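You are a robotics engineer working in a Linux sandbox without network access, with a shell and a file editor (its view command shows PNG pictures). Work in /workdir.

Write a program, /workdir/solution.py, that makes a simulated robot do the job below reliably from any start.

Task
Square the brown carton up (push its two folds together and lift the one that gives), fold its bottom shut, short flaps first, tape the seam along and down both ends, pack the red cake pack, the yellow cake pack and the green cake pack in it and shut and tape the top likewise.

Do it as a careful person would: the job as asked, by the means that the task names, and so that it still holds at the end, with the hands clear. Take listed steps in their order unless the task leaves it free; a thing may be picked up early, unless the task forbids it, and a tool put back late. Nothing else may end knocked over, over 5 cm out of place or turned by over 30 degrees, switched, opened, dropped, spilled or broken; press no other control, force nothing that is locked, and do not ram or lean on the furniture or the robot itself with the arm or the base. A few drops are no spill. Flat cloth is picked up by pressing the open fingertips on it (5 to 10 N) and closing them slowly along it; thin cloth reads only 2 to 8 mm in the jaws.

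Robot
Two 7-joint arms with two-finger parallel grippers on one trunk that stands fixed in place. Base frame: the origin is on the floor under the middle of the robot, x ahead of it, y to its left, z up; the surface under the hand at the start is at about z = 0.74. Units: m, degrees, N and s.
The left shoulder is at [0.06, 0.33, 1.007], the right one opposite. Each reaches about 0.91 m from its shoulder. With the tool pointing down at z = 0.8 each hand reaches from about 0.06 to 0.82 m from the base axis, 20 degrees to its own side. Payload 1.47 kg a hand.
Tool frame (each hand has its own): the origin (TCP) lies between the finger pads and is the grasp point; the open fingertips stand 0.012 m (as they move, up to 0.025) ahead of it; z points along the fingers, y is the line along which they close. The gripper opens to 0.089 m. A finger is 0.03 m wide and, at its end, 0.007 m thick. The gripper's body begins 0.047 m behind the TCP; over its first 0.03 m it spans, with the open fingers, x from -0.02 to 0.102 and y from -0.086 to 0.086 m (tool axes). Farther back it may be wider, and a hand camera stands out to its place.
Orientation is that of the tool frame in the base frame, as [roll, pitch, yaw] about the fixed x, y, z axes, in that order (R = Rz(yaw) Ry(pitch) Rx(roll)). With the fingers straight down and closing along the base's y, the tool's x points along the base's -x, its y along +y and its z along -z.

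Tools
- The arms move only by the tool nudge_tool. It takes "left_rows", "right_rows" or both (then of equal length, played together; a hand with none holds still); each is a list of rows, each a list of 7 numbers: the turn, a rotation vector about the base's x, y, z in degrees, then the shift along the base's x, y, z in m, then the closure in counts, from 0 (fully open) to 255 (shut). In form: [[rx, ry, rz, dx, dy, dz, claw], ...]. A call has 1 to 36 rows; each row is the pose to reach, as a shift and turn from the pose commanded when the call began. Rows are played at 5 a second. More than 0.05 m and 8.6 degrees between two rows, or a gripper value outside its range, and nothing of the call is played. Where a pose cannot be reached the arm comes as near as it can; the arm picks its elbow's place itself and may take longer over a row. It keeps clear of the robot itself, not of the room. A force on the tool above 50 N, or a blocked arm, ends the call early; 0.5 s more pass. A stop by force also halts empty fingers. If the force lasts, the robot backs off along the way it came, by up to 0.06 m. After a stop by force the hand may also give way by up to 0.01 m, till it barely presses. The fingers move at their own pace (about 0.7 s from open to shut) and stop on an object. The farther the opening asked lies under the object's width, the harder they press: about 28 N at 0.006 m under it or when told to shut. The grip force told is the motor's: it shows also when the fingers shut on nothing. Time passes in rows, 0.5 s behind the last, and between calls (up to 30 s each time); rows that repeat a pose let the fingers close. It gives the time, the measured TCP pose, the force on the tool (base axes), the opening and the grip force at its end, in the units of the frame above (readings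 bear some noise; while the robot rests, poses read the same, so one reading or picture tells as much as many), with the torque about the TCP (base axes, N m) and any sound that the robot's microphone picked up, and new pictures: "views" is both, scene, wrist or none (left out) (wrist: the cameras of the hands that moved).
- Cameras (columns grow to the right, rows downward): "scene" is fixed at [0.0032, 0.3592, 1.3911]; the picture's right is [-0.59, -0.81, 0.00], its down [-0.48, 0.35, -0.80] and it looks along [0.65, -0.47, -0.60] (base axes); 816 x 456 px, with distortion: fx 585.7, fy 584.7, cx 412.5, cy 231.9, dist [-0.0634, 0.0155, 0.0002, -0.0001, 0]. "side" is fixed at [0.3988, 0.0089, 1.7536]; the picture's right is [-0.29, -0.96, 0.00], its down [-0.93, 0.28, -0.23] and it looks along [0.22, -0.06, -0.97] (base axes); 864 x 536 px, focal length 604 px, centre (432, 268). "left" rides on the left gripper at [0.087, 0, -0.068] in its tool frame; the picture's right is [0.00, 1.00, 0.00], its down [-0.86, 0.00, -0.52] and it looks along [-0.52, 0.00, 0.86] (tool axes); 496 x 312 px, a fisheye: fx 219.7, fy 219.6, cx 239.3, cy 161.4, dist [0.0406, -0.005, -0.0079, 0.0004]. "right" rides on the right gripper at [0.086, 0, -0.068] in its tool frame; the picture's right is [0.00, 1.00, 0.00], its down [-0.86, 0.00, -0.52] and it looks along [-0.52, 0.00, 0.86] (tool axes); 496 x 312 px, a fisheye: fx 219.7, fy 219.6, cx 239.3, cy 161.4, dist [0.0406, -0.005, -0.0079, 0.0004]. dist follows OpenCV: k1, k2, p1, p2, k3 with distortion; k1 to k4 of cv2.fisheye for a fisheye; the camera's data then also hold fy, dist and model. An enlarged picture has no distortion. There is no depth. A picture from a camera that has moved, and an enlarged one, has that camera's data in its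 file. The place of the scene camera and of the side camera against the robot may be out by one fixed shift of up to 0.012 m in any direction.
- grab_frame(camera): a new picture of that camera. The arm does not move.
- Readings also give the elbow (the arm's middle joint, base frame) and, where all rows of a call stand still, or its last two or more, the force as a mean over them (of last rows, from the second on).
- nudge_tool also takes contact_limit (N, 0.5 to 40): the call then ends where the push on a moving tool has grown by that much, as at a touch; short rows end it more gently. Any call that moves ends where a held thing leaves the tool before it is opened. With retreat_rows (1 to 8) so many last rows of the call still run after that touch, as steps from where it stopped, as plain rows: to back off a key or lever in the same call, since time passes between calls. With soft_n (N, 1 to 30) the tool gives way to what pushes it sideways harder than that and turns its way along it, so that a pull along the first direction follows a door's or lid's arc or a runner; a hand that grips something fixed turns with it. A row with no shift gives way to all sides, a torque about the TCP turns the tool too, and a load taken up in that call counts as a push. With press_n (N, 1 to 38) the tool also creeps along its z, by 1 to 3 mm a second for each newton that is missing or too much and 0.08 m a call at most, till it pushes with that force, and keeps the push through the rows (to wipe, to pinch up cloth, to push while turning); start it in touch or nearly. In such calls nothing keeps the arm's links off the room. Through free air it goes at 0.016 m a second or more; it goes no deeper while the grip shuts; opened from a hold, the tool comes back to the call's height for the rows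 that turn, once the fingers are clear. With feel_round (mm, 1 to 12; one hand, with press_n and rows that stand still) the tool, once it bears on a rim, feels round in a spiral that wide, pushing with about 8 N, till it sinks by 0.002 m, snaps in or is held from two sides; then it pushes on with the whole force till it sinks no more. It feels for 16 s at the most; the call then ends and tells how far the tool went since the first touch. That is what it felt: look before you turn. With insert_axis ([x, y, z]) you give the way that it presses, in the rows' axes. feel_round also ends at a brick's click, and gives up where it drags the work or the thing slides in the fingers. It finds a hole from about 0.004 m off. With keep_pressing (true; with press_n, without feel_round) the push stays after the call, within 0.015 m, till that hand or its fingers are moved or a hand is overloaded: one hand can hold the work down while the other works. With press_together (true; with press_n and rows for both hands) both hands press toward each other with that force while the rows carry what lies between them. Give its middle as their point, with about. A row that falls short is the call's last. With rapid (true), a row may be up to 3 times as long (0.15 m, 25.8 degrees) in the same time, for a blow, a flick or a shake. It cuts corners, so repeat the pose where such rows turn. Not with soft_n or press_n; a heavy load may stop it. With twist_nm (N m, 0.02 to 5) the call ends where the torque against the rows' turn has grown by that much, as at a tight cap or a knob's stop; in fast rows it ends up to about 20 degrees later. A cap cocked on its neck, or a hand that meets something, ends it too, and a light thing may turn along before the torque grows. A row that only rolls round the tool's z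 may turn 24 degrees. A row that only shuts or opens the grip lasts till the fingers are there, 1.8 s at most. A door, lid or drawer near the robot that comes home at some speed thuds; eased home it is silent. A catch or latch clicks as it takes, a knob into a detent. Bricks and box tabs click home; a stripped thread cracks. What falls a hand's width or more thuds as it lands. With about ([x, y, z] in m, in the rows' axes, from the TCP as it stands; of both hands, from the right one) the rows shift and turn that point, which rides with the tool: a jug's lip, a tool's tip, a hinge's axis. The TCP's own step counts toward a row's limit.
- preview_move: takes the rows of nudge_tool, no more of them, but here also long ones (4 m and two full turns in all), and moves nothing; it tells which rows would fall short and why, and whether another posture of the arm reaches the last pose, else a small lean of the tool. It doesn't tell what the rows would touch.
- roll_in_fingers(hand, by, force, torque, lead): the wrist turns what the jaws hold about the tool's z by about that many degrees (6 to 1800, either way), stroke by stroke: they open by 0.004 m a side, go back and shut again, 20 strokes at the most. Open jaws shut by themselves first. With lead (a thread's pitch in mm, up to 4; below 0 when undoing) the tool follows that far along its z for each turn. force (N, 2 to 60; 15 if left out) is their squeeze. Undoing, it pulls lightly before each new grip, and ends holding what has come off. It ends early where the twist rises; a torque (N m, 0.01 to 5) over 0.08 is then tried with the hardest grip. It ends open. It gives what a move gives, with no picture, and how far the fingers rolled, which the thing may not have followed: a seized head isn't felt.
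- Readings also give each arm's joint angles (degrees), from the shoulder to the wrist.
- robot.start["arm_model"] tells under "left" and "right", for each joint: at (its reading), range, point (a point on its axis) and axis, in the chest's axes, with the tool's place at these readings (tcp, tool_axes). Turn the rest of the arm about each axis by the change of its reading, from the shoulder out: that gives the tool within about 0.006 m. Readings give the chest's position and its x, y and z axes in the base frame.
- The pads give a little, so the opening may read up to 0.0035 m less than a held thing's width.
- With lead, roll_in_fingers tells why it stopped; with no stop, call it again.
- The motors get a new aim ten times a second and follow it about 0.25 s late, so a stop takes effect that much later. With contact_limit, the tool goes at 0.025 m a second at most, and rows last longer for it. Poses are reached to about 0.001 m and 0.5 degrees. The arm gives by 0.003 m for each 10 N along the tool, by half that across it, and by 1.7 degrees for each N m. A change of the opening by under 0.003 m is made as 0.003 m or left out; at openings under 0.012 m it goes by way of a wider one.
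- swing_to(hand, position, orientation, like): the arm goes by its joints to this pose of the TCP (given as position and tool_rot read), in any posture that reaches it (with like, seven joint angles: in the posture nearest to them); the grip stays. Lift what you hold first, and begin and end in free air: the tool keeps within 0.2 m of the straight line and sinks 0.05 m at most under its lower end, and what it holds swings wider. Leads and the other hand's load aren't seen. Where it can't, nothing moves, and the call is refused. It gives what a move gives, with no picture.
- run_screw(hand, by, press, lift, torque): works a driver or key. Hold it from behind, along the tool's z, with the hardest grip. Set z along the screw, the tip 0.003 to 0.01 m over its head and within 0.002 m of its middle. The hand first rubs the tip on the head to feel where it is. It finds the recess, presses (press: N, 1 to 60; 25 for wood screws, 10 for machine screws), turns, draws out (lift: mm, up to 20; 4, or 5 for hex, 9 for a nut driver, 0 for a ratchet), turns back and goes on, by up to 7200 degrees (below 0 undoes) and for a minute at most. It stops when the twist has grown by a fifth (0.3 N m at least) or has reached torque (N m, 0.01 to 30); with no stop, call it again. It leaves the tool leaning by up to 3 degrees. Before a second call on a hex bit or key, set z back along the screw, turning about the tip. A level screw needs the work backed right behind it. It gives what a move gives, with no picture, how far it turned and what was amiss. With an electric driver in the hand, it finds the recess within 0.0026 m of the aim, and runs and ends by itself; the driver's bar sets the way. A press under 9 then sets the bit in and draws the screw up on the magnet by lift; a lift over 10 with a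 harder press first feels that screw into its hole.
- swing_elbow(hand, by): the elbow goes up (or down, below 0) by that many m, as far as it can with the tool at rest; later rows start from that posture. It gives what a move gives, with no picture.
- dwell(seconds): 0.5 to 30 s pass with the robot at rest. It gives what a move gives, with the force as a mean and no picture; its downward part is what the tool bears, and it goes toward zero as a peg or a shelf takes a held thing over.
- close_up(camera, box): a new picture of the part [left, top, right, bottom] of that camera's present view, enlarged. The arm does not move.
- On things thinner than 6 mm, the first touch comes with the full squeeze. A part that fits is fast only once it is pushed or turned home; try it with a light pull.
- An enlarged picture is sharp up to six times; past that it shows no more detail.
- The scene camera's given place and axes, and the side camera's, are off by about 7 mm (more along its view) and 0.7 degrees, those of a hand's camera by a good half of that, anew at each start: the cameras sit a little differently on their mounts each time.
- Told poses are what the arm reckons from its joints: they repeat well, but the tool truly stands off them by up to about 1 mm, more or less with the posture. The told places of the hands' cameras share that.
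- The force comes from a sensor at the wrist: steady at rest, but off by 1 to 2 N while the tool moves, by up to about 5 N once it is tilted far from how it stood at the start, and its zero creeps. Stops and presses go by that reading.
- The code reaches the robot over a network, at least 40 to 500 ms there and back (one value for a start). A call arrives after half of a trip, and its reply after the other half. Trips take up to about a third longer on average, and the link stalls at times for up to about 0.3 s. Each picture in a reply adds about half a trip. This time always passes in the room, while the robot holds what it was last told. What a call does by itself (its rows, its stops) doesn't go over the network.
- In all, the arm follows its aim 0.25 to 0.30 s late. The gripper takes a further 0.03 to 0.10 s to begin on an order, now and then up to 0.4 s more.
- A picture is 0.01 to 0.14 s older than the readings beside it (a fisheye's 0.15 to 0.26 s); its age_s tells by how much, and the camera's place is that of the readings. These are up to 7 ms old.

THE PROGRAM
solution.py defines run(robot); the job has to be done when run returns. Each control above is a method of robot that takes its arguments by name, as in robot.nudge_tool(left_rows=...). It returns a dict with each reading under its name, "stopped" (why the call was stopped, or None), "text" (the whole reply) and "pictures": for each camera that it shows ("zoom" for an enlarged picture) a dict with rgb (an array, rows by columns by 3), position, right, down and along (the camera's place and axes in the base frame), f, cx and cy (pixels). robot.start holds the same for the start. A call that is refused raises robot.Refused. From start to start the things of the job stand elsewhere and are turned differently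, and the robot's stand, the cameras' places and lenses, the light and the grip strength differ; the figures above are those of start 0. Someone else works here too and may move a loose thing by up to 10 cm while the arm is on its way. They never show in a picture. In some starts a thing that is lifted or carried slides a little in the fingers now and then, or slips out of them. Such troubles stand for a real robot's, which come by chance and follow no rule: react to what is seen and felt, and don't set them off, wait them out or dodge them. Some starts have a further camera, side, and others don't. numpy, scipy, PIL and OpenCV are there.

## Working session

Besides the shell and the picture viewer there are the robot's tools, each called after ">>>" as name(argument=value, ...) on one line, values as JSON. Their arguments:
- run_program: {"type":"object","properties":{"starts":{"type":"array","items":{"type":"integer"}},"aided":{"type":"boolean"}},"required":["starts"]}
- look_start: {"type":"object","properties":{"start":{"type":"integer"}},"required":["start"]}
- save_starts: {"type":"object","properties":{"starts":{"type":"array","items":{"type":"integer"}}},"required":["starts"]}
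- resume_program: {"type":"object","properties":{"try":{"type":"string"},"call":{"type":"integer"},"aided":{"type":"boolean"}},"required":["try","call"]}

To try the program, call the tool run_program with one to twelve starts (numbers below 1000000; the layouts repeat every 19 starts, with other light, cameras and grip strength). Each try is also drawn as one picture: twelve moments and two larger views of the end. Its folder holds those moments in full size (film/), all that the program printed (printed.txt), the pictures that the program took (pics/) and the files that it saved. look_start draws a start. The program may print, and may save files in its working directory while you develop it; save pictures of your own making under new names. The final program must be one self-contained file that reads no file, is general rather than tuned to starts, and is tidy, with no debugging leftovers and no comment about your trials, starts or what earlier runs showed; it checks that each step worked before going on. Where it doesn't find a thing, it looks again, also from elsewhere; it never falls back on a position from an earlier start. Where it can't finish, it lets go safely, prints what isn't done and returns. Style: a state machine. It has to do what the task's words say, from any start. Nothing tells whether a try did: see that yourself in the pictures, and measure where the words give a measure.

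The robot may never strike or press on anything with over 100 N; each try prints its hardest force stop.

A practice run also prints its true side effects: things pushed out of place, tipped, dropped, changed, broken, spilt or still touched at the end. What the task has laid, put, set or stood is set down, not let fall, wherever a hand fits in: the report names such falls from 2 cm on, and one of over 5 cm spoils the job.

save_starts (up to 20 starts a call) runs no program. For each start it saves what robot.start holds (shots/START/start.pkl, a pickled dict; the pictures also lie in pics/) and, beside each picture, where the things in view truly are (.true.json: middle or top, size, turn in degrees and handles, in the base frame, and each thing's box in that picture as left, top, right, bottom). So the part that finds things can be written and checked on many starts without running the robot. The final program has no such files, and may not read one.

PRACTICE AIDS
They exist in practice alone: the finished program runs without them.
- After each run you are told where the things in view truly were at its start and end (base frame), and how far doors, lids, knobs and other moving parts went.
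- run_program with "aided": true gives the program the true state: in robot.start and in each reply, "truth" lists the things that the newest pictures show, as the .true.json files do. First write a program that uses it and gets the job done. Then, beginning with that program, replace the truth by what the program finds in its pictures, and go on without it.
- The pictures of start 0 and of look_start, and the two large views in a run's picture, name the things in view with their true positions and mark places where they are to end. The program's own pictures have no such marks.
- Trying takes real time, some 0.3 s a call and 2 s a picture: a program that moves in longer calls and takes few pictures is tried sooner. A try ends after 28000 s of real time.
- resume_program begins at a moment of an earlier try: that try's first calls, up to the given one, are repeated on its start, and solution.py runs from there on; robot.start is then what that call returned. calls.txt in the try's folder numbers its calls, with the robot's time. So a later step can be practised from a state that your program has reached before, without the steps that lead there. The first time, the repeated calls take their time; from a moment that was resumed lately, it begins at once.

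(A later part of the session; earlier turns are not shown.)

>>> run_program(starts=[57,58,59,61,67,72,74,71,75,60,62,65], aided=true)

```text
start 57: the program ran to its end; ended at 1165 s after 713 calls; force stops 0; side effects: none; picture: runs/060_start57/film.png
truly, at the start (base frame, m): red cake pack middle [0.583, 0.136, 0.759], turned -107.0 degrees; brown carton inside top [0.547, -0.15, 0.823], turned -117.0 degrees; yellow cake pack middle [0.624, 0.28, 0.759], turned -2.0 degrees; green cake pack middle [0.728, 0.133, 0.759], turned 178.0 degrees; brown carton back bottom flap middle [0.433, -0.271, 0.751], turned to 0.0 degrees (shut 90.0, open 0.0); brown carton front bottom flap middle [0.506, -0.128, 0.742], turned to 0.0 degrees (shut 90.0, open 0.0); brown carton left bottom flap middle [0.521, -0.108, 0.748], turned to 0.0 degrees (shut 90.0, open 0.0); brown carton right bottom flap middle [0.425, -0.295, 0.745], turned to -0.0 degrees (shut 90.0, open 0.0); brown carton back wall middle [0.51, -0.31, 0.751], turned to 178.0 degrees (shut 90.0, open 0.0); brown carton left wall middle [0.594, -0.145, 0.748], turned to 2.0 degrees (shut 90.0, open 0.0); brown carton right wall middle [0.498, -0.333, 0.745], turned to 2.0 degrees (shut 90.0, open 0.0); brown carton back top flap middle [0.587, -0.349, 0.751], turned to 0.0 degrees (shut 90.0, open 0.0); brown carton left top flap middle [0.668, -0.183, 0.748], turned to 0.0 degrees (shut 90.0, open 0.0); brown carton front top flap middle [0.66, -0.207, 0.742], turned to 0.0 degrees (shut 90.0, open 0.0); brown carton right top flap middle [0.572, -0.37, 0.745], turned to -0.0 degrees (shut 90.0, open 0.0)
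truly, at the end (base frame, m): brown carton middle [0.584, -0.117, 0.787], turned -71.0 degrees; red cake pack middle [0.534, -0.217, 0.766], turned -161.0 degrees; yellow cake pack middle [0.484, -0.071, 0.766], turned 19.0 degrees; green cake pack middle [0.509, -0.145, 0.766], turned -161.0 degrees; brown carton left top flap middle [0.486, -0.082, 0.829], turned to 90.0 degrees (shut 90.0, open 0.0); brown carton right top flap middle [0.527, -0.207, 0.829], turned to 90.0 degrees (shut 90.0, open 0.0); brown carton right wall middle [0.541, -0.246, 0.787], turned to 89.2 degrees (shut 90.0, open 0.0); brown carton left wall middle [0.472, -0.043, 0.787], turned to 89.2 degrees (shut 90.0, open 0.0); brown carton front top flap middle [0.545, -0.13, 0.833], turned to 90.3 degrees (shut 90.0, open 0.0); brown carton back top flap middle [0.468, -0.159, 0.833], turned to 90.3 degrees (shut 90.0, open 0.0); brown carton back wall middle [0.429, -0.172, 0.787], turned to 90.8 degrees (shut 90.0, open 0.0); brown carton left bottom flap middle [0.486, -0.082, 0.745], turned to 89.7 degrees (shut 90.0, open 0.0); blue tape gun middle [0.679, -0.501, 0.769], turned 2.0 degrees; brown carton back bottom flap middle [0.468, -0.159, 0.742], turned to 90.0 degrees (shut 90.0, open 0.0); brown carton front bottom flap middle [0.545, -0.13, 0.742], turned to 90.0 degrees (shut 90.0, open 0.0)
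truly, parts that move: brown carton back bottom flap turns from 90 (shut) to 0 (open) degrees: 0 at the start, 0 to 90.3 on the way, 90 at the end; brown carton front bottom flap turns from 90 (shut) to 0 (open) degrees: 0 at the start, 0 to 90.3 on the way, 90 at the end; brown carton left bottom flap turns from 90 (shut) to 0 (open) degrees: 0 at the start, 0 to 122.9 on the way, 89.7 at the end; brown carton right bottom flap turns from 90 (shut) to 0 (open) degrees: -0 at the start, -0 to 121.3 on the way, 89.7 at the end; brown carton back wall turns from 90 (shut) to 0 (open) degrees: 178 at the start, 45 to 178 on the way, 90.8 at the end; brown carton left wall turns from 90 (shut) to 0 (open) degrees: 2 at the start, 2 to 135 on the way, 89.2 at the end; brown carton right wall turns from 90 (shut) to 0 (open) degrees: 2 at the start, 2 to 135 on the way, 89.2 at the end; brown carton back top flap turns from 90 (shut) to 0 (open) degrees: 0 at the start, -48.5 to 90.3 on the way, 90.3 at the end

start 58: the program ran to its end; ended at 1130 s after 684 calls; force stops 0; side effects: none; picture: runs/060_start58/film.png
truly, at the start (base frame, m): red cake pack middle [0.536, 0.259, 0.759], turned -130.0 degrees; brown carton inside top [0.492, -0.083, 0.823], turned -103.0 degrees; yellow cake pack middle [0.485, 0.116, 0.759], turned -160.0 degrees; green cake pack middle [0.713, 0.077, 0.759], turned -153.0 degrees; brown carton back bottom flap middle [0.41, -0.228, 0.751], turned to 0.0 degrees (shut 90.0, open 0.0); brown carton back wall middle [0.494, -0.248, 0.751], turned to 178.0 degrees (shut 90.0, open 0.0); brown carton right bottom flap middle [0.408, -0.253, 0.745], turned to -0.0 degrees (shut 90.0, open 0.0); brown carton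 front bottom flap middle [0.446, -0.072, 0.742], turned to 0.0 degrees (shut 90.0, open 0.0); brown carton right wall middle [0.488, -0.272, 0.745], turned to 2.0 degrees (shut 90.0, open 0.0); brown carton left bottom flap middle [0.456, -0.049, 0.748], turned to 0.0 degrees (shut 90.0, open 0.0); brown carton left wall middle [0.536, -0.068, 0.748], turned to 2.0 degrees (shut 90.0, open 0.0); brown carton back top flap middle [0.578, -0.267, 0.751], turned to 0.0 degrees (shut 90.0, open 0.0); brown carton right top flap middle [0.568, -0.291, 0.745], turned to -0.0 degrees (shut 90.0, open 0.0); brown carton front top flap middle [0.614, -0.112, 0.742], turned to 0.0 degrees (shut 90.0, open 0.0); brown carton left top flap middle [0.616, -0.087, 0.748], turned to 0.0 degrees (shut 90.0, open 0.0)
truly, at the end (base frame, m): brown carton middle [0.603, -0.105, 0.787], turned -74.0 degrees; red cake pack middle [0.552, -0.202, 0.766], turned -162.0 degrees; brown carton inside top [0.524, -0.128, 0.748], turned -74.0 degrees; green cake pack middle [0.525, -0.131, 0.766], turned -164.0 degrees; brown carton right top flap middle [0.542, -0.194, 0.829], turned to 90.0 degrees (shut 90.0, open 0.0); brown carton left top flap middle [0.507, -0.066, 0.829], turned to 90.0 degrees (shut 90.0, open 0.0); brown carton left wall middle [0.495, -0.028, 0.787], turned to 88.2 degrees (shut 90.0, open 0.0); brown carton right wall middle [0.555, -0.233, 0.787], turned to 88.2 degrees (shut 90.0, open 0.0); brown carton back top flap middle [0.486, -0.144, 0.833], turned to 90.3 degrees (shut 90.0, open 0.0); brown carton front top flap middle [0.564, -0.116, 0.833], turned to 90.3 degrees (shut 90.0, open 0.0); brown carton left bottom flap middle [0.507, -0.066, 0.745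], turned to 89.7 degrees (shut 90.0, open 0.0); brown carton back wall middle [0.447, -0.155, 0.787], turned to 91.8 degrees (shut 90.0, open 0.0); brown carton front bottom flap middle [0.564, -0.116, 0.742], turned to 90.0 degrees (shut 90.0, open 0.0); brown carton back bottom flap middle [0.486, -0.144, 0.742], turned to 90.0 degrees (shut 90.0, open 0.0); blue tape gun middle [0.632, -0.575, 0.769], turned 23.0 degrees; leaflet middle [0.944, -0.25, 0.873], turned -85.0 degrees
truly, parts that move: brown carton back bottom flap turns from 90 (shut) to 0 (open) degrees: 0 at the start, 0 to 90.3 on the way, 90 at the end; brown carton back wall turns from 90 (shut) to 0 (open) degrees: 178 at the start, 45 to 178 on the way, 91.8 at the end; brown carton right bottom flap turns from 90 (shut) to 0 (open) degrees: -0 at the start, -0 to 123.6 on the way, 89.7 at the end; brown carton front bottom flap turns from 90 (shut) to 0 (open) degrees: 0 at the start, 0 to 90.3 on the way, 90 at the end; brown carton right wall turns from 90 (shut) to 0 (open) degrees: 2 at the start, 2 to 135 on the way, 88.2 at the end; brown carton left bottom flap turns from 90 (shut) to 0 (open) degrees: 0 at the start, 0 to 119.1 on the way, 89.7 at the end; brown carton left wall turns from 90 (shut) to 0 (open) degrees: 2 at the start, 2 to 135 on the way, 88.2 at the end; brown carton back top flap turns from 90 (shut) to 0 (open) degrees: 0 at the start, -53.7 to 90.3 on the way, 90.3 at the end

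start 59: the program ran to its end; ended at 1188 s after 694 calls; force stops 0; side effects: none; picture: runs/060_start59/film.png
truly, at the start (base frame, m): brown carton middle [0.546, -0.002, 0.742], turned -95.0 degrees; red cake pack middle [0.411, 0.177, 0.759], turned -67.0 degrees; brown carton inside top [0.507, 0.001, 0.823], turned -95.0 degrees; yellow cake pack middle [0.543, 0.265, 0.759], turned -52.0 degrees; green cake pack middle [0.768, 0.278, 0.759], turned -2.0 degrees; brown carton back bottom flap middle [0.447, -0.154, 0.751], turned to 0.0 degrees (shut 90.0, open 0.0); brown carton back wall middle [0.533, -0.162, 0.751], turned to 178.0 degrees (shut 90.0, open 0.0); brown carton front bottom flap middle [0.46, 0.005, 0.742], turned to 0.0 degrees (shut 90.0, open 0.0); brown carton left bottom flap middle [0.466, 0.03, 0.748], turned to 0.0 degrees (shut 90.0, open 0.0); brown carton back top flap middle [0.619, -0.169, 0.751], turned to 0.0 degrees (shut 90.0, open 0.0); brown carton left wall middle [0.548, 0.023, 0.748], turned to 2.0 degrees (shut 90.0, open 0.0); brown carton front top flap middle [0.632, -0.01, 0.742], turned to 0.0 degrees (shut 90.0, open 0.0); brown carton left top flap middle [0.63, 0.016, 0.748], turned to 0.0 degrees (shut 90.0, open 0.0); leaflet middle [0.829, -0.02, 0.873], turned -109.0 degrees
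truly, at the end (base frame, m): brown carton middle [0.52, -0.109, 0.787], turned -71.0 degrees; red cake pack middle [0.47, -0.209, 0.766], turned -160.0 degrees; brown carton inside top [0.443, -0.135, 0.748], turned -71.0 degrees; yellow cake pack middle [0.419, -0.063, 0.766], turned -160.0 degrees; green cake pack middle [0.445, -0.135, 0.766], turned 19.0 degrees; brown carton left top flap middle [0.422, -0.074, 0.829], turned to 90.0 degrees (shut 90.0, open 0.0); brown carton right top flap middle [0.465, -0.199, 0.829], turned to 90.0 degrees (shut 90.0, open 0.0); brown carton right wall middle [0.478, -0.237, 0.787], turned to 89.3 degrees (shut 90.0, open 0.0); brown carton left wall middle [0.408, -0.035, 0.787], turned to 89.3 degrees (shut 90.0, open 0.0); brown carton back top flap middle [0.405, -0.151, 0.833], turned to 90.3 degrees (shut 90.0, open 0.0); brown carton front top flap middle [0.482, -0.122, 0.833], turned to 90.3 degrees (shut 90.0, open 0.0); blue tape gun middle [0.597, -0.462, 0.769], turned -18.0 degrees; brown carton back wall middle [0.366, -0.164, 0.787], turned to 90.7 degrees (shut 90.0, open 0.0); brown carton left bottom flap middle [0.422, -0.074, 0.745], turned to 89.7 degrees (shut 90.0, open 0.0); brown carton back bottom flap middle [0.405, -0.151, 0.742], turned to 90.0 degrees (shut 90.0, open 0.0); brown carton front bottom flap middle [0.482, -0.122, 0.742], turned to 90.0 degrees (shut 90.0, open 0.0)
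truly, parts that move: brown carton back bottom flap turns from 90 (shut) to 0 (open) degrees: 0 at the start, 0 to 90.3 on the way, 90 at the end; brown carton back wall turns from 90 (shut) to 0 (open) degrees: 178 at the start, 45 to 178 on the way, 90.7 at the end; brown carton front bottom flap turns from 90 (shut) to 0 (open) degrees: 0 at the start, 0 to 90.3 on the way, 90 at the end; brown carton left bottom flap turns from 90 (shut) to 0 (open) degrees: 0 at the start, 0 to 124.2 on the way, 89.7 at the end; brown carton back top flap turns from 90 (shut) to 0 (open) degrees: 0 at the start, -35.3 to 90.3 on the way, 90.3 at the end; brown carton left wall turns from 90 (shut) to 0 (open) degrees: 2 at the start, 2 to 135 on the way, 89.3 at the end; brown carton front top flap turns from 90 (shut) to 0 (open) degrees: 0 at the start, -58.1 to 90.3 on the way, 90.3 at the end; brown carton left top flap turns from 90 (shut) to 0 (open) degrees: 0 at the start, 0 to 115.4 on the way, 90 at the end

start 61: the program ran to its end; ended at 1271 s after 725 calls; force stops 0; side effects: none; picture: runs/060_start61/film.png
truly, at the start (base frame, m): brown carton middle [0.571, -0.102, 0.742], turned -77.0 degrees; red cake pack middle [0.478, 0.113, 0.759], turned 86.0 degrees; brown carton inside top [0.533, -0.111, 0.823], turned -77.0 degrees; yellow cake pack middle [0.572, 0.182, 0.759], turned -105.0 degrees; green cake pack middle [0.756, 0.142, 0.759], turned -121.0 degrees; brown carton left bottom flap middle [0.485, -0.096, 0.748], turned to 0.0 degrees (shut 90.0, open 0.0); brown carton front bottom flap middle [0.487, -0.122, 0.742], turned to 0.0 degrees (shut 90.0, open 0.0); brown carton left wall middle [0.565, -0.078,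 0.748], turned to 2.0 degrees (shut 90.0, open 0.0); brown carton back bottom flap middle [0.523, -0.277, 0.751], turned to 0.0 degrees (shut 90.0, open 0.0); brown carton right bottom flap middle [0.533, -0.301, 0.745], turned to -0.0 degrees (shut 90.0, open 0.0); brown carton left top flap middle [0.646, -0.059, 0.748], turned to 0.0 degrees (shut 90.0, open 0.0); brown carton back wall middle [0.607, -0.258, 0.751], turned to 178.0 degrees (shut 90.0, open 0.0); brown carton front top flap middle [0.655, -0.083, 0.742], turned to 0.0 degrees (shut 90.0, open 0.0); brown carton right wall middle [0.613, -0.283, 0.745], turned to 2.0 degrees (shut 90.0, open 0.0)
truly, at the end (base frame, m): brown carton middle [0.606, -0.109, 0.787], turned -70.0 degrees; red cake pack middle [0.558, -0.211, 0.766], turned 22.0 degrees; brown carton inside top [0.529, -0.137, 0.748], turned -70.0 degrees; yellow cake pack middle [0.502, -0.067, 0.766], turned -158.0 degrees; green cake pack middle [0.53, -0.138, 0.766], turned -160.0 degrees; brown carton left top flap middle [0.508, -0.077, 0.829], turned to 90.0 degrees (shut 90.0, open 0.0); brown carton right top flap middle [0.552, -0.202, 0.829], turned to 90.0 degrees (shut 90.0, open 0.0); brown carton left wall middle [0.493, -0.039, 0.787], turned to 88.4 degrees (shut 90.0, open 0.0); brown carton right wall middle [0.567, -0.24, 0.787], turned to 88.4 degrees (shut 90.0, open 0.0); brown carton back top flap middle [0.492, -0.155, 0.833], turned to 90.3 degrees (shut 90.0, open 0.0); brown carton front top flap middle [0.568, -0.123, 0.833], turned to 90.3 degrees (shut 90.0, open 0.0); brown carton left bottom flap middle [0.508, -0.077, 0.745], turned to 89.7 degrees (shut 90.0, open 0.0); brown carton back wall middle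 [0.454, -0.169, 0.787], turned to 91.6 degrees (shut 90.0, open 0.0); brown carton front bottom flap middle [0.568, -0.123, 0.742], turned to 90.0 degrees (shut 90.0, open 0.0); brown carton back bottom flap middle [0.492, -0.155, 0.742], turned to 90.0 degrees (shut 90.0, open 0.0); blue tape gun middle [0.751, -0.495, 0.769], turned 19.0 degrees
truly, parts that move: brown carton left bottom flap turns from 90 (shut) to 0 (open) degrees: 0 at the start, 0 to 122.1 on the way, 89.7 at the end; brown carton front bottom flap turns from 90 (shut) to 0 (open) degrees: 0 at the start, 0 to 90.3 on the way, 90 at the end; brown carton left wall turns from 90 (shut) to 0 (open) degrees: 2 at the start, 2 to 135 on the way, 88.4 at the end; brown carton back bottom flap turns from 90 (shut) to 0 (open) degrees: 0 at the start, 0 to 90.3 on the way, 90 at the end; brown carton right bottom flap turns from 90 (shut) to 0 (open) degrees: -0 at the start, -0.1 to 121.7 on the way, 89.7 at the end; brown carton left top flap turns from 90 (shut) to 0 (open) degrees: 0 at the start, 0 to 115.7 on the way, 90 at the end; brown carton back wall turns from 90 (shut) to 0 (open) degrees: 178 at the start, 45 to 178 on the way, 91.6 at the end; brown carton front top flap turns from 90 (shut) to 0 (open) degrees: 0 at the start, -46.1 to 90.3 on the way, 90.3 at the end

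start 67: the program ran to its end; ended at 1354 s after 765 calls; force stops 0; side effects: none; picture: runs/060_start67/film.png
truly, at the start (base frame, m): brown carton middle [0.495, -0.132, 0.742], turned -22.0 degrees; red cake pack middle [0.407, 0.19, 0.759], turned 179.0 degrees; brown carton inside top [0.48, -0.169, 0.823], turned -22.0 degrees; yellow cake pack middle [0.399, 0.062, 0.759], turned -86.0 degrees; green cake pack middle [0.648, 0.099, 0.759], turned 130.0 degrees; brown carton left bottom flap middle [0.441, -0.199, 0.748], turned to 0.0 degrees (shut 90.0, open 0.0); brown carton left wall middle [0.472, -0.123, 0.748], turned to 2.0 degrees (shut 90.0, open 0.0); brown carton left top flap middle [0.503, -0.047, 0.748], turned to 0.0 degrees (shut 90.0, open 0.0); brown carton front bottom flap middle [0.463, -0.212, 0.742], turned to 0.0 degrees (shut 90.0, open 0.0); brown carton front top flap middle [0.528, -0.052, 0.742], turned to 0.0 degrees (shut 90.0, open 0.0); brown carton back bottom flap middle [0.611, -0.273, 0.751], turned to 0.0 degrees (shut 90.0, open 0.0); brown carton back wall middle [0.643, -0.193, 0.751], turned to 178.0 degrees (shut 90.0, open 0.0); brown carton back top flap middle [0.676, -0.113, 0.751], turned to 0.0 degrees (shut 90.0, open 0.0)
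truly, at the end (base frame, m): brown carton middle [0.602, -0.101, 0.787], turned -72.0 degrees; red cake pack middle [0.549, -0.202, 0.766], turned -160.0 degrees; brown carton inside top [0.524, -0.126, 0.748], turned -72.0 degrees; yellow cake pack middle [0.503, -0.055, 0.766], turned -160.0 degrees; green cake pack middle [0.527, -0.129, 0.766], turned -161.0 degrees; brown carton left top flap middle [0.506, -0.065, 0.829], turned to 90.0 degrees (shut 90.0, open 0.0); brown carton right top flap middle [0.545, -0.192, 0.829], turned to 90.0 degrees (shut 90.0, open 0.0); brown carton left wall middle [0.492, -0.027, 0.787], turned to 88.3 degrees (shut 90.0, open 0.0); brown carton right wall middle [0.558, -0.23, 0.787], turned to 88.3 degrees (shut 90.0, open 0.0); brown carton back top flap middle [0.487, -0.144, 0.833], turned to 90.3 degrees (shut 90.0, open 0.0); blue tape gun middle [0.589, -0.494, 0.769], turned 9.0 degrees; brown carton front top flap middle [0.564, -0.113, 0.833], turned to 90.3 degrees (shut 90.0, open 0.0); brown carton left bottom flap middle [0.506, -0.065, 0.745], turned to 89.7 degrees (shut 90.0, open 0.0); brown carton back wall middle [0.448, -0.156, 0.787], turned to 91.7 degrees (shut 90.0, open 0.0); brown carton back bottom flap middle [0.487, -0.144, 0.742], turned to 90.0 degrees (shut 90.0, open 0.0); brown carton front bottom flap middle [0.564, -0.113, 0.742], turned to 90.0 degrees (shut 90.0, open 0.0)
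truly, parts that move: brown carton left bottom flap turns from 90 (shut) to 0 (open) degrees: 0 at the start, 0 to 122.5 on the way, 89.7 at the end; brown carton left wall turns from 90 (shut) to 0 (open) degrees: 2 at the start, 2 to 135 on the way, 88.3 at the end; brown carton left top flap turns from 90 (shut) to 0 (open) degrees: 0 at the start, 0 to 114.2 on the way, 90 at the end; brown carton front bottom flap turns from 90 (shut) to 0 (open) degrees: 0 at the start, 0 to 90.3 on the way, 90 at the end; brown carton front top flap turns from 90 (shut) to 0 (open) degrees: 0 at the start, -38.3 to 90.3 on the way, 90.3 at the end; brown carton back bottom flap turns from 90 (shut) to 0 (open) degrees: 0 at the start, 0 to 90.3 on the way, 90 at the end; brown carton back wall turns from 90 (shut) to 0 (open) degrees: 178 at the start, 45 to 178 on the way, 91.7 at the end; brown carton back top flap turns from 90 (shut) to 0 (open) degrees: 0 at the start, -54.1 to 90.3 on the way, 90.3 at the end

start 72: the program ran to its end; ended at 1251 s after 756 calls; force stops 0; side effects: none; picture: runs/060_start72/film.png
truly, at the start (base frame, m): brown carton middle [0.52, -0.198, 0.742], turned -94.0 degrees; red cake pack middle [0.495, -0.014, 0.759], turned -176.0 degrees; brown carton inside top [0.481, -0.195, 0.823], turned -94.0 degrees; yellow cake pack middle [0.548, 0.11, 0.759], turned 83.0 degrees; green cake pack middle [0.773, 0.119, 0.759], turned -114.0 degrees; brown carton left bottom flap middle [0.44, -0.167, 0.748], turned to 0.0 degrees (shut 90.0, open 0.0); brown carton front bottom flap middle [0.434, -0.192, 0.742], turned to 0.0 degrees (shut 90.0, open 0.0); brown carton left wall middle [0.522, -0.173, 0.748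], turned to 2.0 degrees (shut 90.0, open 0.0); brown carton back bottom flap middle [0.422, -0.351, 0.751], turned to 0.0 degrees (shut 90.0, open 0.0); brown carton back wall middle [0.508, -0.358, 0.751], turned to 178.0 degrees (shut 90.0, open 0.0); brown carton left top flap middle [0.604, -0.179, 0.748], turned to 0.0 degrees (shut 90.0, open 0.0); brown carton right bottom flap middle [0.424, -0.377, 0.745], turned to -0.0 degrees (shut 90.0, open 0.0); brown carton front top flap middle [0.606, -0.205, 0.742], turned to 0.0 degrees (shut 90.0, open 0.0); brown carton right wall middle [0.506, -0.383, 0.745], turned to 2.0 degrees (shut 90.0, open 0.0); brown carton back top flap middle [0.594, -0.364, 0.751], turned to 0.0 degrees (shut 90.0, open 0.0); brown carton right top flap middle [0.589, -0.389, 0.745], turned to -0.0 degrees (shut 90.0, open 0.0)
truly, at the end (base frame, m): brown carton middle [0.592, -0.111, 0.787], turned -72.0 degrees; red cake pack middle [0.542, -0.21, 0.766], turned -161.0 degrees; brown carton inside top [0.514, -0.136, 0.748], turned -72.0 degrees; yellow cake pack middle [0.491, -0.065, 0.766], turned 19.0 degrees; green cake pack middle [0.516, -0.137, 0.766], turned -162.0 degrees; brown carton right top flap middle [0.534, -0.201, 0.829], turned to 90.0 degrees (shut 90.0, open 0.0); brown carton left top flap middle [0.496, -0.075, 0.829], turned to 90.0 degrees (shut 90.0, open 0.0); brown carton right wall middle [0.547, -0.24, 0.787], turned to 88.3 degrees (shut 90.0, open 0.0); brown carton left wall middle [0.482, -0.036, 0.787], turned to 88.3 degrees (shut 90.0, open 0.0); brown carton back top flap middle [0.476, -0.153, 0.833], turned to 90.3 degrees (shut 90.0, open 0.0); brown carton front top flap middle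 [0.553, -0.123, 0.833], turned to 90.3 degrees (shut 90.0, open 0.0); brown carton left bottom flap middle [0.496, -0.075, 0.745], turned to 89.7 degrees (shut 90.0, open 0.0); brown carton back wall middle [0.438, -0.165, 0.787], turned to 91.7 degrees (shut 90.0, open 0.0); brown carton back bottom flap middle [0.476, -0.153, 0.742], turned to 90.0 degrees (shut 90.0, open 0.0); blue tape gun middle [0.661, -0.561, 0.769], turned -1.0 degrees; brown carton front bottom flap middle [0.553, -0.123, 0.742], turned to 90.0 degrees (shut 90.0, open 0.0)
truly, parts that move: brown carton left bottom flap turns from 90 (shut) to 0 (open) degrees: 0 at the start, 0 to 121.6 on the way, 89.7 at the end; brown carton front bottom flap turns from 90 (shut) to 0 (open) degrees: 0 at the start, 0 to 90.3 on the way, 90 at the end; brown carton left wall turns from 90 (shut) to 0 (open) degrees: 2 at the start, 2 to 135 on the way, 88.3 at the end; brown carton back bottom flap turns from 90 (shut) to 0 (open) degrees: 0 at the start, 0 to 90.3 on the way, 90 at the end; brown carton back wall turns from 90 (shut) to 0 (open) degrees: 178 at the start, 45 to 178 on the way, 91.7 at the end; brown carton left top flap turns from 90 (shut) to 0 (open) degrees: 0 at the start, 0 to 115.2 on the way, 90 at the end; brown carton right bottom flap turns from 90 (shut) to 0 (open) degrees: -0 at the start, -0 to 121.5 on the way, 89.7 at the end; brown carton front top flap turns from 90 (shut) to 0 (open) degrees: 0 at the start, -49.1 to 90.3 on the way, 90.3 at the end

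start 74: the program ran to its end; ended at 1292 s after 726 calls; force stops 0; side effects: none; picture: runs/060_start74/film.png
truly, at the start (base frame, m): brown carton middle [0.381, -0.052, 0.742], turned -71.0 degrees; red cake pack middle [0.34, 0.148, 0.759], turned -81.0 degrees; brown carton inside top [0.344, -0.065, 0.823], turned -71.0 degrees; yellow cake pack middle [0.519, 0.142, 0.759], turned 78.0 degrees; green cake pack middle [0.642, 0.214, 0.759], turned -120.0 degrees; brown carton right top flap middle [0.52, -0.2, 0.745], turned to -0.0 degrees (shut 90.0, open 0.0); brown carton back top flap middle [0.515, -0.175, 0.751], turned to 0.0 degrees (shut 90.0, open 0.0); brown carton back wall middle [0.434, -0.203, 0.751], turned to 178.0 degrees (shut 90.0, open 0.0); blue tape gun middle [0.52, -0.444, 0.769], turned 20.0 degrees; leaflet middle [0.832, -0.082, 0.873], turned -89.0 degrees; brown carton back bottom flap middle [0.352, -0.231, 0.751], turned to 0.0 degrees (shut 90.0, open 0.0); brown carton front top flap middle [0.463, -0.024, 0.742], turned to 0.0 degrees (shut 90.0, open 0.0); brown carton left top flap middle [0.451, -0.001, 0.748], turned to 0.0 degrees (shut 90.0, open 0.0); brown carton left wall middle [0.373, -0.028, 0.748], turned to 2.0 degrees (shut 90.0, open 0.0); brown carton front bottom flap middle [0.3, -0.08, 0.742], turned to 0.0 degrees (shut 90.0, open 0.0); brown carton left bottom flap middle [0.295, -0.055, 0.748], turned to 0.0 degrees (shut 90.0, open 0.0)
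truly, at the end (base frame, m): brown carton middle [0.555, -0.114, 0.787], turned -72.0 degrees; red cake pack middle [0.504, -0.213, 0.766], turned 19.0 degrees; brown carton inside top [0.477, -0.139, 0.748], turned -72.0 degrees; yellow cake pack middle [0.455, -0.067, 0.766], turned 19.0 degrees; green cake pack middle [0.478, -0.139, 0.766], turned -162.0 degrees; brown carton left top flap middle [0.459, -0.077, 0.829], turned to 90.0 degrees (shut 90.0, open 0.0); brown carton right top flap middle [0.497, -0.204, 0.829], turned to 90.0 degrees (shut 90.0, open 0.0); brown carton left wall middle [0.445, -0.039, 0.787], turned to 88.6 degrees (shut 90.0, open 0.0); brown carton right wall middle [0.511, -0.242, 0.787], turned to 88.6 degrees (shut 90.0, open 0.0); brown carton back top flap middle [0.439, -0.155, 0.833], turned to 90.3 degrees (shut 90.0, open 0.0); brown carton front top flap middle [0.517, -0.126, 0.833], turned to 90.3 degrees (shut 90.0, open 0.0); blue tape gun middle [0.516, -0.451, 0.769], turned 21.0 degrees; brown carton back wall middle [0.401, -0.167, 0.787], turned to 91.4 degrees (shut 90.0, open 0.0); brown carton left bottom flap middle [0.459, -0.077, 0.745], turned to 89.7 degrees (shut 90.0, open 0.0); brown carton back bottom flap middle [0.439, -0.155, 0.742], turned to 90.0 degrees (shut 90.0, open 0.0); brown carton front bottom flap middle [0.517, -0.126, 0.742], turned to 90.0 degrees (shut 90.0, open 0.0)
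truly, parts that move: brown carton right top flap turns from 90 (shut) to 0 (open) degrees: -0 at the start, -0 to 114 on the way, 90 at the end; brown carton back top flap turns from 90 (shut) to 0 (open) degrees: 0 at the start, -37.2 to 90.3 on the way, 90.3 at the end; brown carton back wall turns from 90 (shut) to 0 (open) degrees: 178 at the start, 45 to 178 on the way, 91.4 at the end; brown carton back bottom flap turns from 90 (shut) to 0 (open) degrees: 0 at the start, 0 to 90.3 on the way, 90 at the end; brown carton front top flap turns from 90 (shut) to 0 (open) degrees: 0 at the start, -57.1 to 90.3 on the way, 90.3 at the end; brown carton left top flap turns from 90 (shut) to 0 (open) degrees: 0 at the start, 0 to 115.6 on the way, 90 at the end; brown carton left wall turns from 90 (shut) to 0 (open) degrees: 2 at the start, 2 to 135 on the way, 88.6 at the end; brown carton front bottom flap turns from 90 (shut) to 0 (open) degrees: 0 at the start, 0 to 90.3 on the way, 90 at the end

start 71: the program ran to its end; ended at 1357 s after 762 calls; force stops 0; side effects: none; picture: runs/060_start71/film.png
truly, at the start (base frame, m): brown carton middle [0.646, -0.049, 0.742], turned -98.0 degrees; red cake pack middle [0.542, 0.239, 0.759], turned -134.0 degrees; brown carton inside top [0.606, -0.043, 0.823], turned -98.0 degrees; yellow cake pack middle [0.683, 0.209, 0.759], turned -100.0 degrees; green cake pack middle [0.882, 0.217, 0.759], turned -105.0 degrees; brown carton back bottom flap middle [0.538, -0.195, 0.751], turned to 0.0 degrees (shut 90.0, open 0.0); brown carton front bottom flap middle [0.56, -0.037, 0.742], turned to 0.0 degrees (shut 90.0, open 0.0); brown carton left bottom flap middle [0.567, -0.013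, 0.748], turned to 0.0 degrees (shut 90.0, open 0.0); brown carton back wall middle [0.623, -0.207, 0.751], turned to 178.0 degrees (shut 90.0, open 0.0); brown carton left wall middle [0.649, -0.024, 0.748], turned to 2.0 degrees (shut 90.0, open 0.0); brown carton back top flap middle [0.708, -0.219, 0.751], turned to 0.0 degrees (shut 90.0, open 0.0); brown carton left top flap middle [0.731, -0.036, 0.748], turned to 0.0 degrees (shut 90.0, open 0.0); brown carton front top flap middle [0.731, -0.061, 0.742], turned to 0.0 degrees (shut 90.0, open 0.0)
truly, at the end (base frame, m): brown carton middle [0.634, -0.081, 0.787], turned -73.0 degrees; red cake pack middle [0.581, -0.181, 0.766], turned -161.0 degrees; brown carton inside top [0.556, -0.106, 0.748], turned -73.0 degrees; yellow cake pack middle [0.535, -0.034, 0.766], turned -161.0 degrees; green cake pack middle [0.557, -0.108, 0.766], turned -163.0 degrees; brown carton left top flap middle [0.538, -0.044, 0.829], turned to 90.0 degrees (shut 90.0, open 0.0); brown carton right top flap middle [0.576, -0.171, 0.829], turned to 90.0 degrees (shut 90.0, open 0.0); brown carton left wall middle [0.525, -0.005, 0.787], turned to 88.7 degrees (shut 90.0, open 0.0); brown carton right wall middle [0.588, -0.21, 0.787], turned to 88.7 degrees (shut 90.0, open 0.0); brown carton back top flap middle [0.518, -0.121, 0.833], turned to 90.3 degrees (shut 90.0, open 0.0); brown carton front top flap middle [0.596, -0.094, 0.833], turned to 90.3 degrees (shut 90.0, open 0.0); blue tape gun middle [0.669, -0.458, 0.769], turned 21.0 degrees; brown carton left bottom flap middle [0.538, -0.044, 0.745], turned to 89.7 degrees (shut 90.0, open 0.0); brown carton back wall middle [0.479, -0.133, 0.787], turned to 91.3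 degrees (shut 90.0, open 0.0); brown carton back bottom flap middle [0.518, -0.121, 0.742], turned to 90.0 degrees (shut 90.0, open 0.0); brown carton front bottom flap middle [0.596, -0.094, 0.742], turned to 90.0 degrees (shut 90.0, open 0.0)
truly, parts that move: brown carton back bottom flap turns from 90 (shut) to 0 (open) degrees: 0 at the start, 0 to 90.3 on the way, 90 at the end; brown carton front bottom flap turns from 90 (shut) to 0 (open) degrees: 0 at the start, 0 to 90.3 on the way, 90 at the end; brown carton left bottom flap turns from 90 (shut) to 0 (open) degrees: 0 at the start, 0 to 122.5 on the way, 89.7 at the end; brown carton back wall turns from 90 (shut) to 0 (open) degrees: 178 at the start, 45 to 178 on the way, 91.3 at the end; brown carton left wall turns from 90 (shut) to 0 (open) degrees: 2 at the start, 2 to 135 on the way, 88.7 at the end; brown carton back top flap turns from 90 (shut) to 0 (open) degrees: 0 at the start, -35.2 to 90.3 on the way, 90.3 at the end; brown carton left top flap turns from 90 (shut) to 0 (open) degrees: 0 at the start, 0 to 113.3 on the way, 90 at the end; brown carton front top flap turns from 90 (shut) to 0 (open) degrees: 0 at the start, -56.2 to 90.3 on the way, 90.3 at the end

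start 75: the program ran to its end; ended at 1381 s after 837 calls; force stops 0; side effects: none; picture: runs/060_start75/film.png
truly, at the start (base frame, m): brown carton middle [0.613, -0.194, 0.742], turned -73.0 degrees; red cake pack middle [0.548, 0.057, 0.759], turned 66.0 degrees; brown carton inside top [0.575, -0.206, 0.823], turned -73.0 degrees; yellow cake pack middle [0.725, 0.021, 0.759], turned 19.0 degrees; green cake pack middle [0.701, 0.201, 0.759], turned -115.0 degrees; brown carton left bottom flap middle [0.527, -0.195, 0.748], turned to 0.0 degrees (shut 90.0, open 0.0); brown carton front bottom flap middle [0.53, -0.22, 0.742], turned to 0.0 degrees (shut 90.0, open 0.0); brown carton left wall middle [0.605, -0.17, 0.748], turned to 2.0 degrees (shut 90.0, open 0.0); brown carton back bottom flap middle [0.578, -0.372, 0.751], turned to 0.0 degrees (shut 90.0, open 0.0); brown carton right bottom flap middle [0.589, -0.395, 0.745], turned to -0.0 degrees (shut 90.0, open 0.0); brown carton left top flap middle [0.684, -0.146, 0.748], turned to 0.0 degrees (shut 90.0, open 0.0); brown carton back wall middle [0.66, -0.347, 0.751], turned to 178.0 degrees (shut 90.0, open 0.0); brown carton front top flap middle [0.695, -0.168, 0.742], turned to 0.0 degrees (shut 90.0, open 0.0)
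truly, at the end (base frame, m): brown carton middle [0.661, -0.128, 0.787], turned -73.0 degrees; red cake pack middle [0.612, -0.224, 0.766], turned 17.0 degrees; brown carton inside top [0.583, -0.152, 0.748], turned -73.0 degrees; yellow cake pack middle [0.559, -0.079, 0.766], turned 17.0 degrees; green cake pack middle [0.584, -0.151, 0.766], turned -163.0 degrees; brown carton left top flap middle [0.564, -0.089, 0.829], turned to 90.0 degrees (shut 90.0, open 0.0); brown carton right top flap middle [0.602, -0.216, 0.829], turned to 90.0 degrees (shut 90.0, open 0.0); brown carton left wall middle [0.552, -0.05, 0.787], turned to 89.5 degrees (shut 90.0, open 0.0); brown carton right wall middle [0.614, -0.255, 0.787], turned to 89.5 degrees (shut 90.0, open 0.0); brown carton back top flap middle [0.544, -0.165, 0.833], turned to 90.3 degrees (shut 90.0, open 0.0); brown carton front top flap middle [0.622, -0.14, 0.833], turned to 90.3 degrees (shut 90.0, open 0.0); brown carton left bottom flap middle [0.564, -0.089, 0.745], turned to 89.7 degrees (shut 90.0, open 0.0); brown carton back wall middle [0.505, -0.177, 0.787], turned to 90.5 degrees (shut 90.0, open 0.0); brown carton front bottom flap middle [0.622, -0.14, 0.742], turned to 90.0 degrees (shut 90.0, open 0.0); brown carton back bottom flap middle [0.544, -0.165, 0.742], turned to 90.0 degrees (shut 90.0, open 0.0); blue tape gun middle [0.679, -0.547, 0.769], turned 1.0 degrees
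truly, parts that move: brown carton left bottom flap turns from 90 (shut) to 0 (open) degrees: 0 at the start, 0 to 121.6 on the way, 89.7 at the end; brown carton front bottom flap turns from 90 (shut) to 0 (open) degrees: 0 at the start, 0 to 90.3 on the way, 90 at the end; brown carton left wall turns from 90 (shut) to 0 (open) degrees: 2 at the start, 2 to 135 on the way, 89.5 at the end; brown carton back bottom flap turns from 90 (shut) to 0 (open) degrees: 0 at the start, 0 to 90.3 on the way, 90 at the end; brown carton right bottom flap turns from 90 (shut) to 0 (open) degrees: -0 at the start, -0.1 to 122.9 on the way, 89.7 at the end; brown carton left top flap turns from 90 (shut) to 0 (open) degrees: 0 at the start, 0 to 114.8 on the way, 90 at the end; brown carton back wall turns from 90 (shut) to 0 (open) degrees: 178 at the start, 45 to 178 on the way, 90.5 at the end; brown carton front top flap turns from 90 (shut) to 0 (open) degrees: 0 at the start, -42.6 to 90.3 on the way, 90.3 at the end

start 60: the program ran to its end; ended at 1530 s after 841 calls; force stops 0; side effects: none; picture: runs/060_start60/film.png
truly, at the start (base frame, m): brown carton middle [0.478, -0.176, 0.742], turned -103.0 degrees; red cake pack middle [0.702, -0.104, 0.759], turned -126.0 degrees; brown carton inside top [0.439, -0.167, 0.823], turned -103.0 degrees; yellow cake pack middle [0.441, 0.086, 0.759], turned -161.0 degrees; green cake pack middle [0.712, 0.081, 0.759], turned -76.0 degrees; brown carton back wall middle [0.441, -0.331, 0.751], turned to 178.0 degrees (shut 90.0, open 0.0); brown carton back top flap middle [0.525, -0.351, 0.751], turned to 0.0 degrees (shut 90.0, open 0.0); brown carton back bottom flap middle [0.357, -0.311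, 0.751], turned to 0.0 degrees (shut 90.0, open 0.0); brown carton front top flap middle [0.562, -0.196, 0.742], turned to 0.0 degrees (shut 90.0, open 0.0); brown carton left top flap middle [0.564, -0.17, 0.748], turned to 0.0 degrees (shut 90.0, open 0.0); brown carton left wall middle [0.483, -0.151, 0.748], turned to 2.0 degrees (shut 90.0, open 0.0); brown carton front bottom flap middle [0.394, -0.156, 0.742], turned to 0.0 degrees (shut 90.0, open 0.0); brown carton left bottom flap middle [0.403, -0.132, 0.748], turned to 0.0 degrees (shut 90.0, open 0.0); blue tape gun middle [0.65, -0.582, 0.769], turned 0.0 degrees
truly, at the end (base frame, m): brown carton middle [0.556, -0.125, 0.787], turned -73.0 degrees; red cake pack middle [0.511, -0.222, 0.766], turned 19.0 degrees; brown carton inside top [0.478, -0.149, 0.748], turned -73.0 degrees; yellow cake pack middle [0.456, -0.078, 0.766], turned -161.0 degrees; green cake pack middle [0.478, -0.152, 0.766], turned 17.0 degrees; brown carton left top flap middle [0.461, -0.088, 0.829], turned to 90.0 degrees (shut 90.0, open 0.0); brown carton right top flap middle [0.496, -0.216, 0.829], turned to 90.0 degrees (shut 90.0, open 0.0); brown carton left wall middle [0.448, -0.049, 0.787], turned to 87.6 degrees (shut 90.0, open 0.0); brown carton right wall middle [0.509, -0.254, 0.787], turned to 87.6 degrees (shut 90.0, open 0.0); brown carton back top flap middle [0.44, -0.167, 0.833], turned to 90.3 degrees (shut 90.0, open 0.0); brown carton front top flap middle [0.517, -0.137, 0.833], turned to 90.3 degrees (shut 90.0, open 0.0); brown carton left bottom flap middle [0.461, -0.088, 0.745], turned to 89.7 degrees (shut 90.0, open 0.0); brown carton back wall middle [0.401, -0.178, 0.787], turned to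 92.4 degrees (shut 90.0, open 0.0); brown carton back bottom flap middle [0.44, -0.167, 0.742], turned to 90.0 degrees (shut 90.0, open 0.0); brown carton front bottom flap middle [0.517, -0.137, 0.742], turned to 90.0 degrees (shut 90.0, open 0.0); blue tape gun middle [0.645, -0.586, 0.769], turned 1.0 degrees
truly, parts that move: brown carton back wall turns from 90 (shut) to 0 (open) degrees: 178 at the start, 45 to 178 on the way, 92.4 at the end; brown carton back top flap turns from 90 (shut) to 0 (open) degrees: 0 at the start, -43 to 90.3 on the way, 90.3 at the end; brown carton back bottom flap turns from 90 (shut) to 0 (open) degrees: 0 at the start, -1.4 to 90.3 on the way, 90 at the end; brown carton front top flap turns from 90 (shut) to 0 (open) degrees: 0 at the start, -55.2 to 90.3 on the way, 90.3 at the end; brown carton left top flap turns from 90 (shut) to 0 (open) degrees: 0 at the start, 0 to 115.7 on the way, 90 at the end; brown carton left wall turns from 90 (shut) to 0 (open) degrees: 2 at the start, 2 to 135 on the way, 87.6 at the end; brown carton front bottom flap turns from 90 (shut) to 0 (open) degrees: 0 at the start, -1.4 to 90.3 on the way, 90 at the end; brown carton left bottom flap turns from 90 (shut) to 0 (open) degrees: 0 at the start, 0 to 117.5 on the way, 89.7 at the end

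start 62: the program ran to its end; ended at 2451 s after 1360 calls; force stops 0; side effects: none; picture: runs/060_start62/film.png
truly, at the start (base frame, m): brown carton middle [0.473, -0.106, 0.742], turned -49.0 degrees; red cake pack middle [0.358, 0.261, 0.759], turned 76.0 degrees; brown carton inside top [0.443, -0.132, 0.823], turned -49.0 degrees; yellow cake pack middle [0.488, 0.196, 0.759], turned -111.0 degrees; green cake pack middle [0.647, 0.263, 0.759], turned 25.0 degrees; brown carton left wall middle [0.456, -0.087, 0.748], turned to 2.0 degrees (shut 90.0, open 0.0); brown carton left bottom flap middle [0.394, -0.141, 0.748], turned to 0.0 degrees (shut 90.0, open 0.0); brown carton left top flap middle [0.518, -0.032, 0.748], turned to 0.0 degrees (shut 90.0, open 0.0); brown carton front bottom flap middle [0.408, -0.162, 0.742], turned to 0.0 degrees (shut 90.0, open 0.0); brown carton front top flap middle [0.538, -0.049, 0.742], turned to 0.0 degrees (shut 90.0, open 0.0); brown carton back wall middle [0.578, -0.226, 0.751], turned to 178.0 degrees (shut 90.0, open 0.0); brown carton back bottom flap middle [0.513, -0.283, 0.751], turned to 0.0 degrees (shut 90.0, open 0.0); brown carton back top flap middle [0.643, -0.169, 0.751], turned to 0.0 degrees (shut 90.0, open 0.0); brown carton right bottom flap middle [0.532, -0.299, 0.745], turned to -0.0 degrees (shut 90.0, open 0.0); leaflet middle [0.862, -0.031, 0.873], turned -93.0 degrees
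truly, at the end (base frame, m): brown carton middle [0.574, -0.105, 0.787], turned -72.0 degrees; red cake pack middle [0.522, -0.204, 0.766], turned 19.0 degrees; brown carton inside top [0.496, -0.13, 0.748], turned -72.0 degrees; yellow cake pack middle [0.473, -0.058, 0.766], turned -161.0 degrees; green cake pack middle [0.498, -0.131, 0.766], turned 18.0 degrees; brown carton left top flap middle [0.477, -0.069, 0.829], turned to 90.0 degrees (shut 90.0, open 0.0); brown carton right top flap middle [0.517, -0.195, 0.829], turned to 90.0 degrees (shut 90.0, open 0.0); brown carton left wall middle [0.463, -0.03, 0.787], turned to 88.9 degrees (shut 90.0, open 0.0); brown carton right wall middle [0.53, -0.233, 0.787], turned to 88.9 degrees (shut 90.0, open 0.0); brown carton back top flap middle [0.458, -0.146, 0.833], turned to 90.3 degrees (shut 90.0, open 0.0); brown carton front top flap middle [0.535, -0.118, 0.833], turned to 90.3 degrees (shut 90.0, open 0.0); brown carton left bottom flap middle [0.477, -0.069, 0.745], turned to 89.7 degrees (shut 90.0, open 0.0); brown carton back wall middle [0.419, -0.159, 0.787], turned to 91.1 degrees (shut 90.0, open 0.0); blue tape gun middle [0.459, -0.528, 0.769], turned 20.0 degrees; brown carton front bottom flap middle [0.535, -0.118, 0.742], turned to 90.0 degrees (shut 90.0, open 0.0); brown carton back bottom flap middle [0.458, -0.146, 0.742], turned to 90.0 degrees (shut 90.0, open 0.0)
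truly, parts that move: brown carton left wall turns from 90 (shut) to 0 (open) degrees: 2 at the start, 2 to 135 on the way, 88.9 at the end; brown carton left bottom flap turns from 90 (shut) to 0 (open) degrees: 0 at the start, 0 to 124.5 on the way, 89.7 at the end; brown carton left top flap turns from 90 (shut) to 0 (open) degrees: 0 at the start, 0 to 115.5 on the way, 90 at the end; brown carton front bottom flap turns from 90 (shut) to 0 (open) degrees: 0 at the start, 0 to 90.4 on the way, 90 at the end; brown carton front top flap turns from 90 (shut) to 0 (open) degrees: 0 at the start, -52.4 to 90.3 on the way, 90.3 at the end; brown carton back wall turns from 90 (shut) to 0 (open) degrees: 178 at the start, 45 to 178 on the way, 91.1 at the end; brown carton back bottom flap turns from 90 (shut) to 0 (open) degrees: 0 at the start, 0 to 90.3 on the way, 90 at the end; brown carton back top flap turns from 90 (shut) to 0 (open) degrees: 0 at the start, -44.7 to 90.3 on the way, 90.3 at the end

start 65: the program ran to its end; ended at 1283 s after 757 calls; force stops 0; side effects: none; picture: runs/060_start65/film.png
truly, at the start (base frame, m): brown carton middle [0.46, -0.169, 0.742], turned -76.0 degrees; red cake pack middle [0.443, 0.039, 0.759], turned -107.0 degrees; brown carton inside top [0.422, -0.178, 0.823], turned -76.0 degrees; yellow cake pack middle [0.556, 0.036, 0.759], turned -109.0 degrees; green cake pack middle [0.781, 0.057, 0.759], turned -73.0 degrees; brown carton left bottom flap middle [0.374, -0.164, 0.748], turned to 0.0 degrees (shut 90.0, open 0.0); brown carton front bottom flap middle [0.376, -0.189, 0.742], turned to 0.0 degrees (shut 90.0, open 0.0); brown carton left wall middle [0.454, -0.144,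 0.748], turned to 2.0 degrees (shut 90.0, open 0.0); brown carton back bottom flap middle [0.414, -0.344, 0.751], turned to 0.0 degrees (shut 90.0, open 0.0); brown carton back wall middle [0.497, -0.324, 0.751], turned to 178.0 degrees (shut 90.0, open 0.0); brown carton left top flap middle [0.534, -0.125, 0.748], turned to 0.0 degrees (shut 90.0, open 0.0); brown carton right bottom flap middle [0.423, -0.368, 0.745], turned to -0.0 degrees (shut 90.0, open 0.0); brown carton front top flap middle [0.544, -0.149, 0.742], turned to 0.0 degrees (shut 90.0, open 0.0); brown carton right wall middle [0.503, -0.349, 0.745], turned to 2.0 degrees (shut 90.0, open 0.0); brown carton back top flap middle [0.581, -0.304, 0.751], turned to 0.0 degrees (shut 90.0, open 0.0)
truly, at the end (base frame, m): brown carton middle [0.564, -0.108, 0.787], turned -72.0 degrees; red cake pack middle [0.513, -0.208, 0.766], turned -160.0 degrees; brown carton inside top [0.487, -0.133, 0.748], turned -72.0 degrees; yellow cake pack middle [0.457, -0.064, 0.766], turned -160.0 degrees; green cake pack middle [0.488, -0.135, 0.766], turned -162.0 degrees; brown carton left top flap middle [0.468, -0.072, 0.829], turned to 90.0 degrees (shut 90.0, open 0.0); brown carton right top flap middle [0.507, -0.198, 0.829], turned to 90.0 degrees (shut 90.0, open 0.0); brown carton left wall middle [0.454, -0.034, 0.787], turned to 88.4 degrees (shut 90.0, open 0.0); brown carton right wall middle [0.52, -0.237, 0.787], turned to 88.4 degrees (shut 90.0, open 0.0); brown carton back top flap middle [0.449, -0.15, 0.833], turned to 90.3 degrees (shut 90.0, open 0.0); brown carton front top flap middle [0.526, -0.121, 0.833], turned to 90.3 degrees (shut 90.0, open 0.0); brown carton left bottom flap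 middle [0.468, -0.072, 0.745], turned to 89.7 degrees (shut 90.0, open 0.0); brown carton back wall middle [0.41, -0.163, 0.787], turned to 91.6 degrees (shut 90.0, open 0.0); brown carton back bottom flap middle [0.449, -0.15, 0.742], turned to 90.0 degrees (shut 90.0, open 0.0); brown carton front bottom flap middle [0.526, -0.121, 0.742], turned to 90.0 degrees (shut 90.0, open 0.0); leaflet middle [0.848, -0.254, 0.873], turned -94.0 degrees
truly, parts that move: brown carton left bottom flap turns from 90 (shut) to 0 (open) degrees: 0 at the start, 0 to 123.8 on the way, 89.7 at the end; brown carton front bottom flap turns from 90 (shut) to 0 (open) degrees: 0 at the start, 0 to 90.3 on the way, 90 at the end; brown carton left wall turns from 90 (shut) to 0 (open) degrees: 2 at the start, 2 to 135 on the way, 88.4 at the end; brown carton back bottom flap turns from 90 (shut) to 0 (open) degrees: 0 at the start, 0 to 90.3 on the way, 90 at the end; brown carton back wall turns from 90 (shut) to 0 (open) degrees: 178 at the start, 45 to 178 on the way, 91.6 at the end; brown carton left top flap turns from 90 (shut) to 0 (open) degrees: 0 at the start, 0 to 115.2 on the way, 90 at the end; brown carton right bottom flap turns from 90 (shut) to 0 (open) degrees: -0 at the start, -0 to 120.6 on the way, 89.7 at the end; brown carton front top flap turns from 90 (shut) to 0 (open) degrees: 0 at the start, -53.8 to 90.3 on the way, 90.3 at the end
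```

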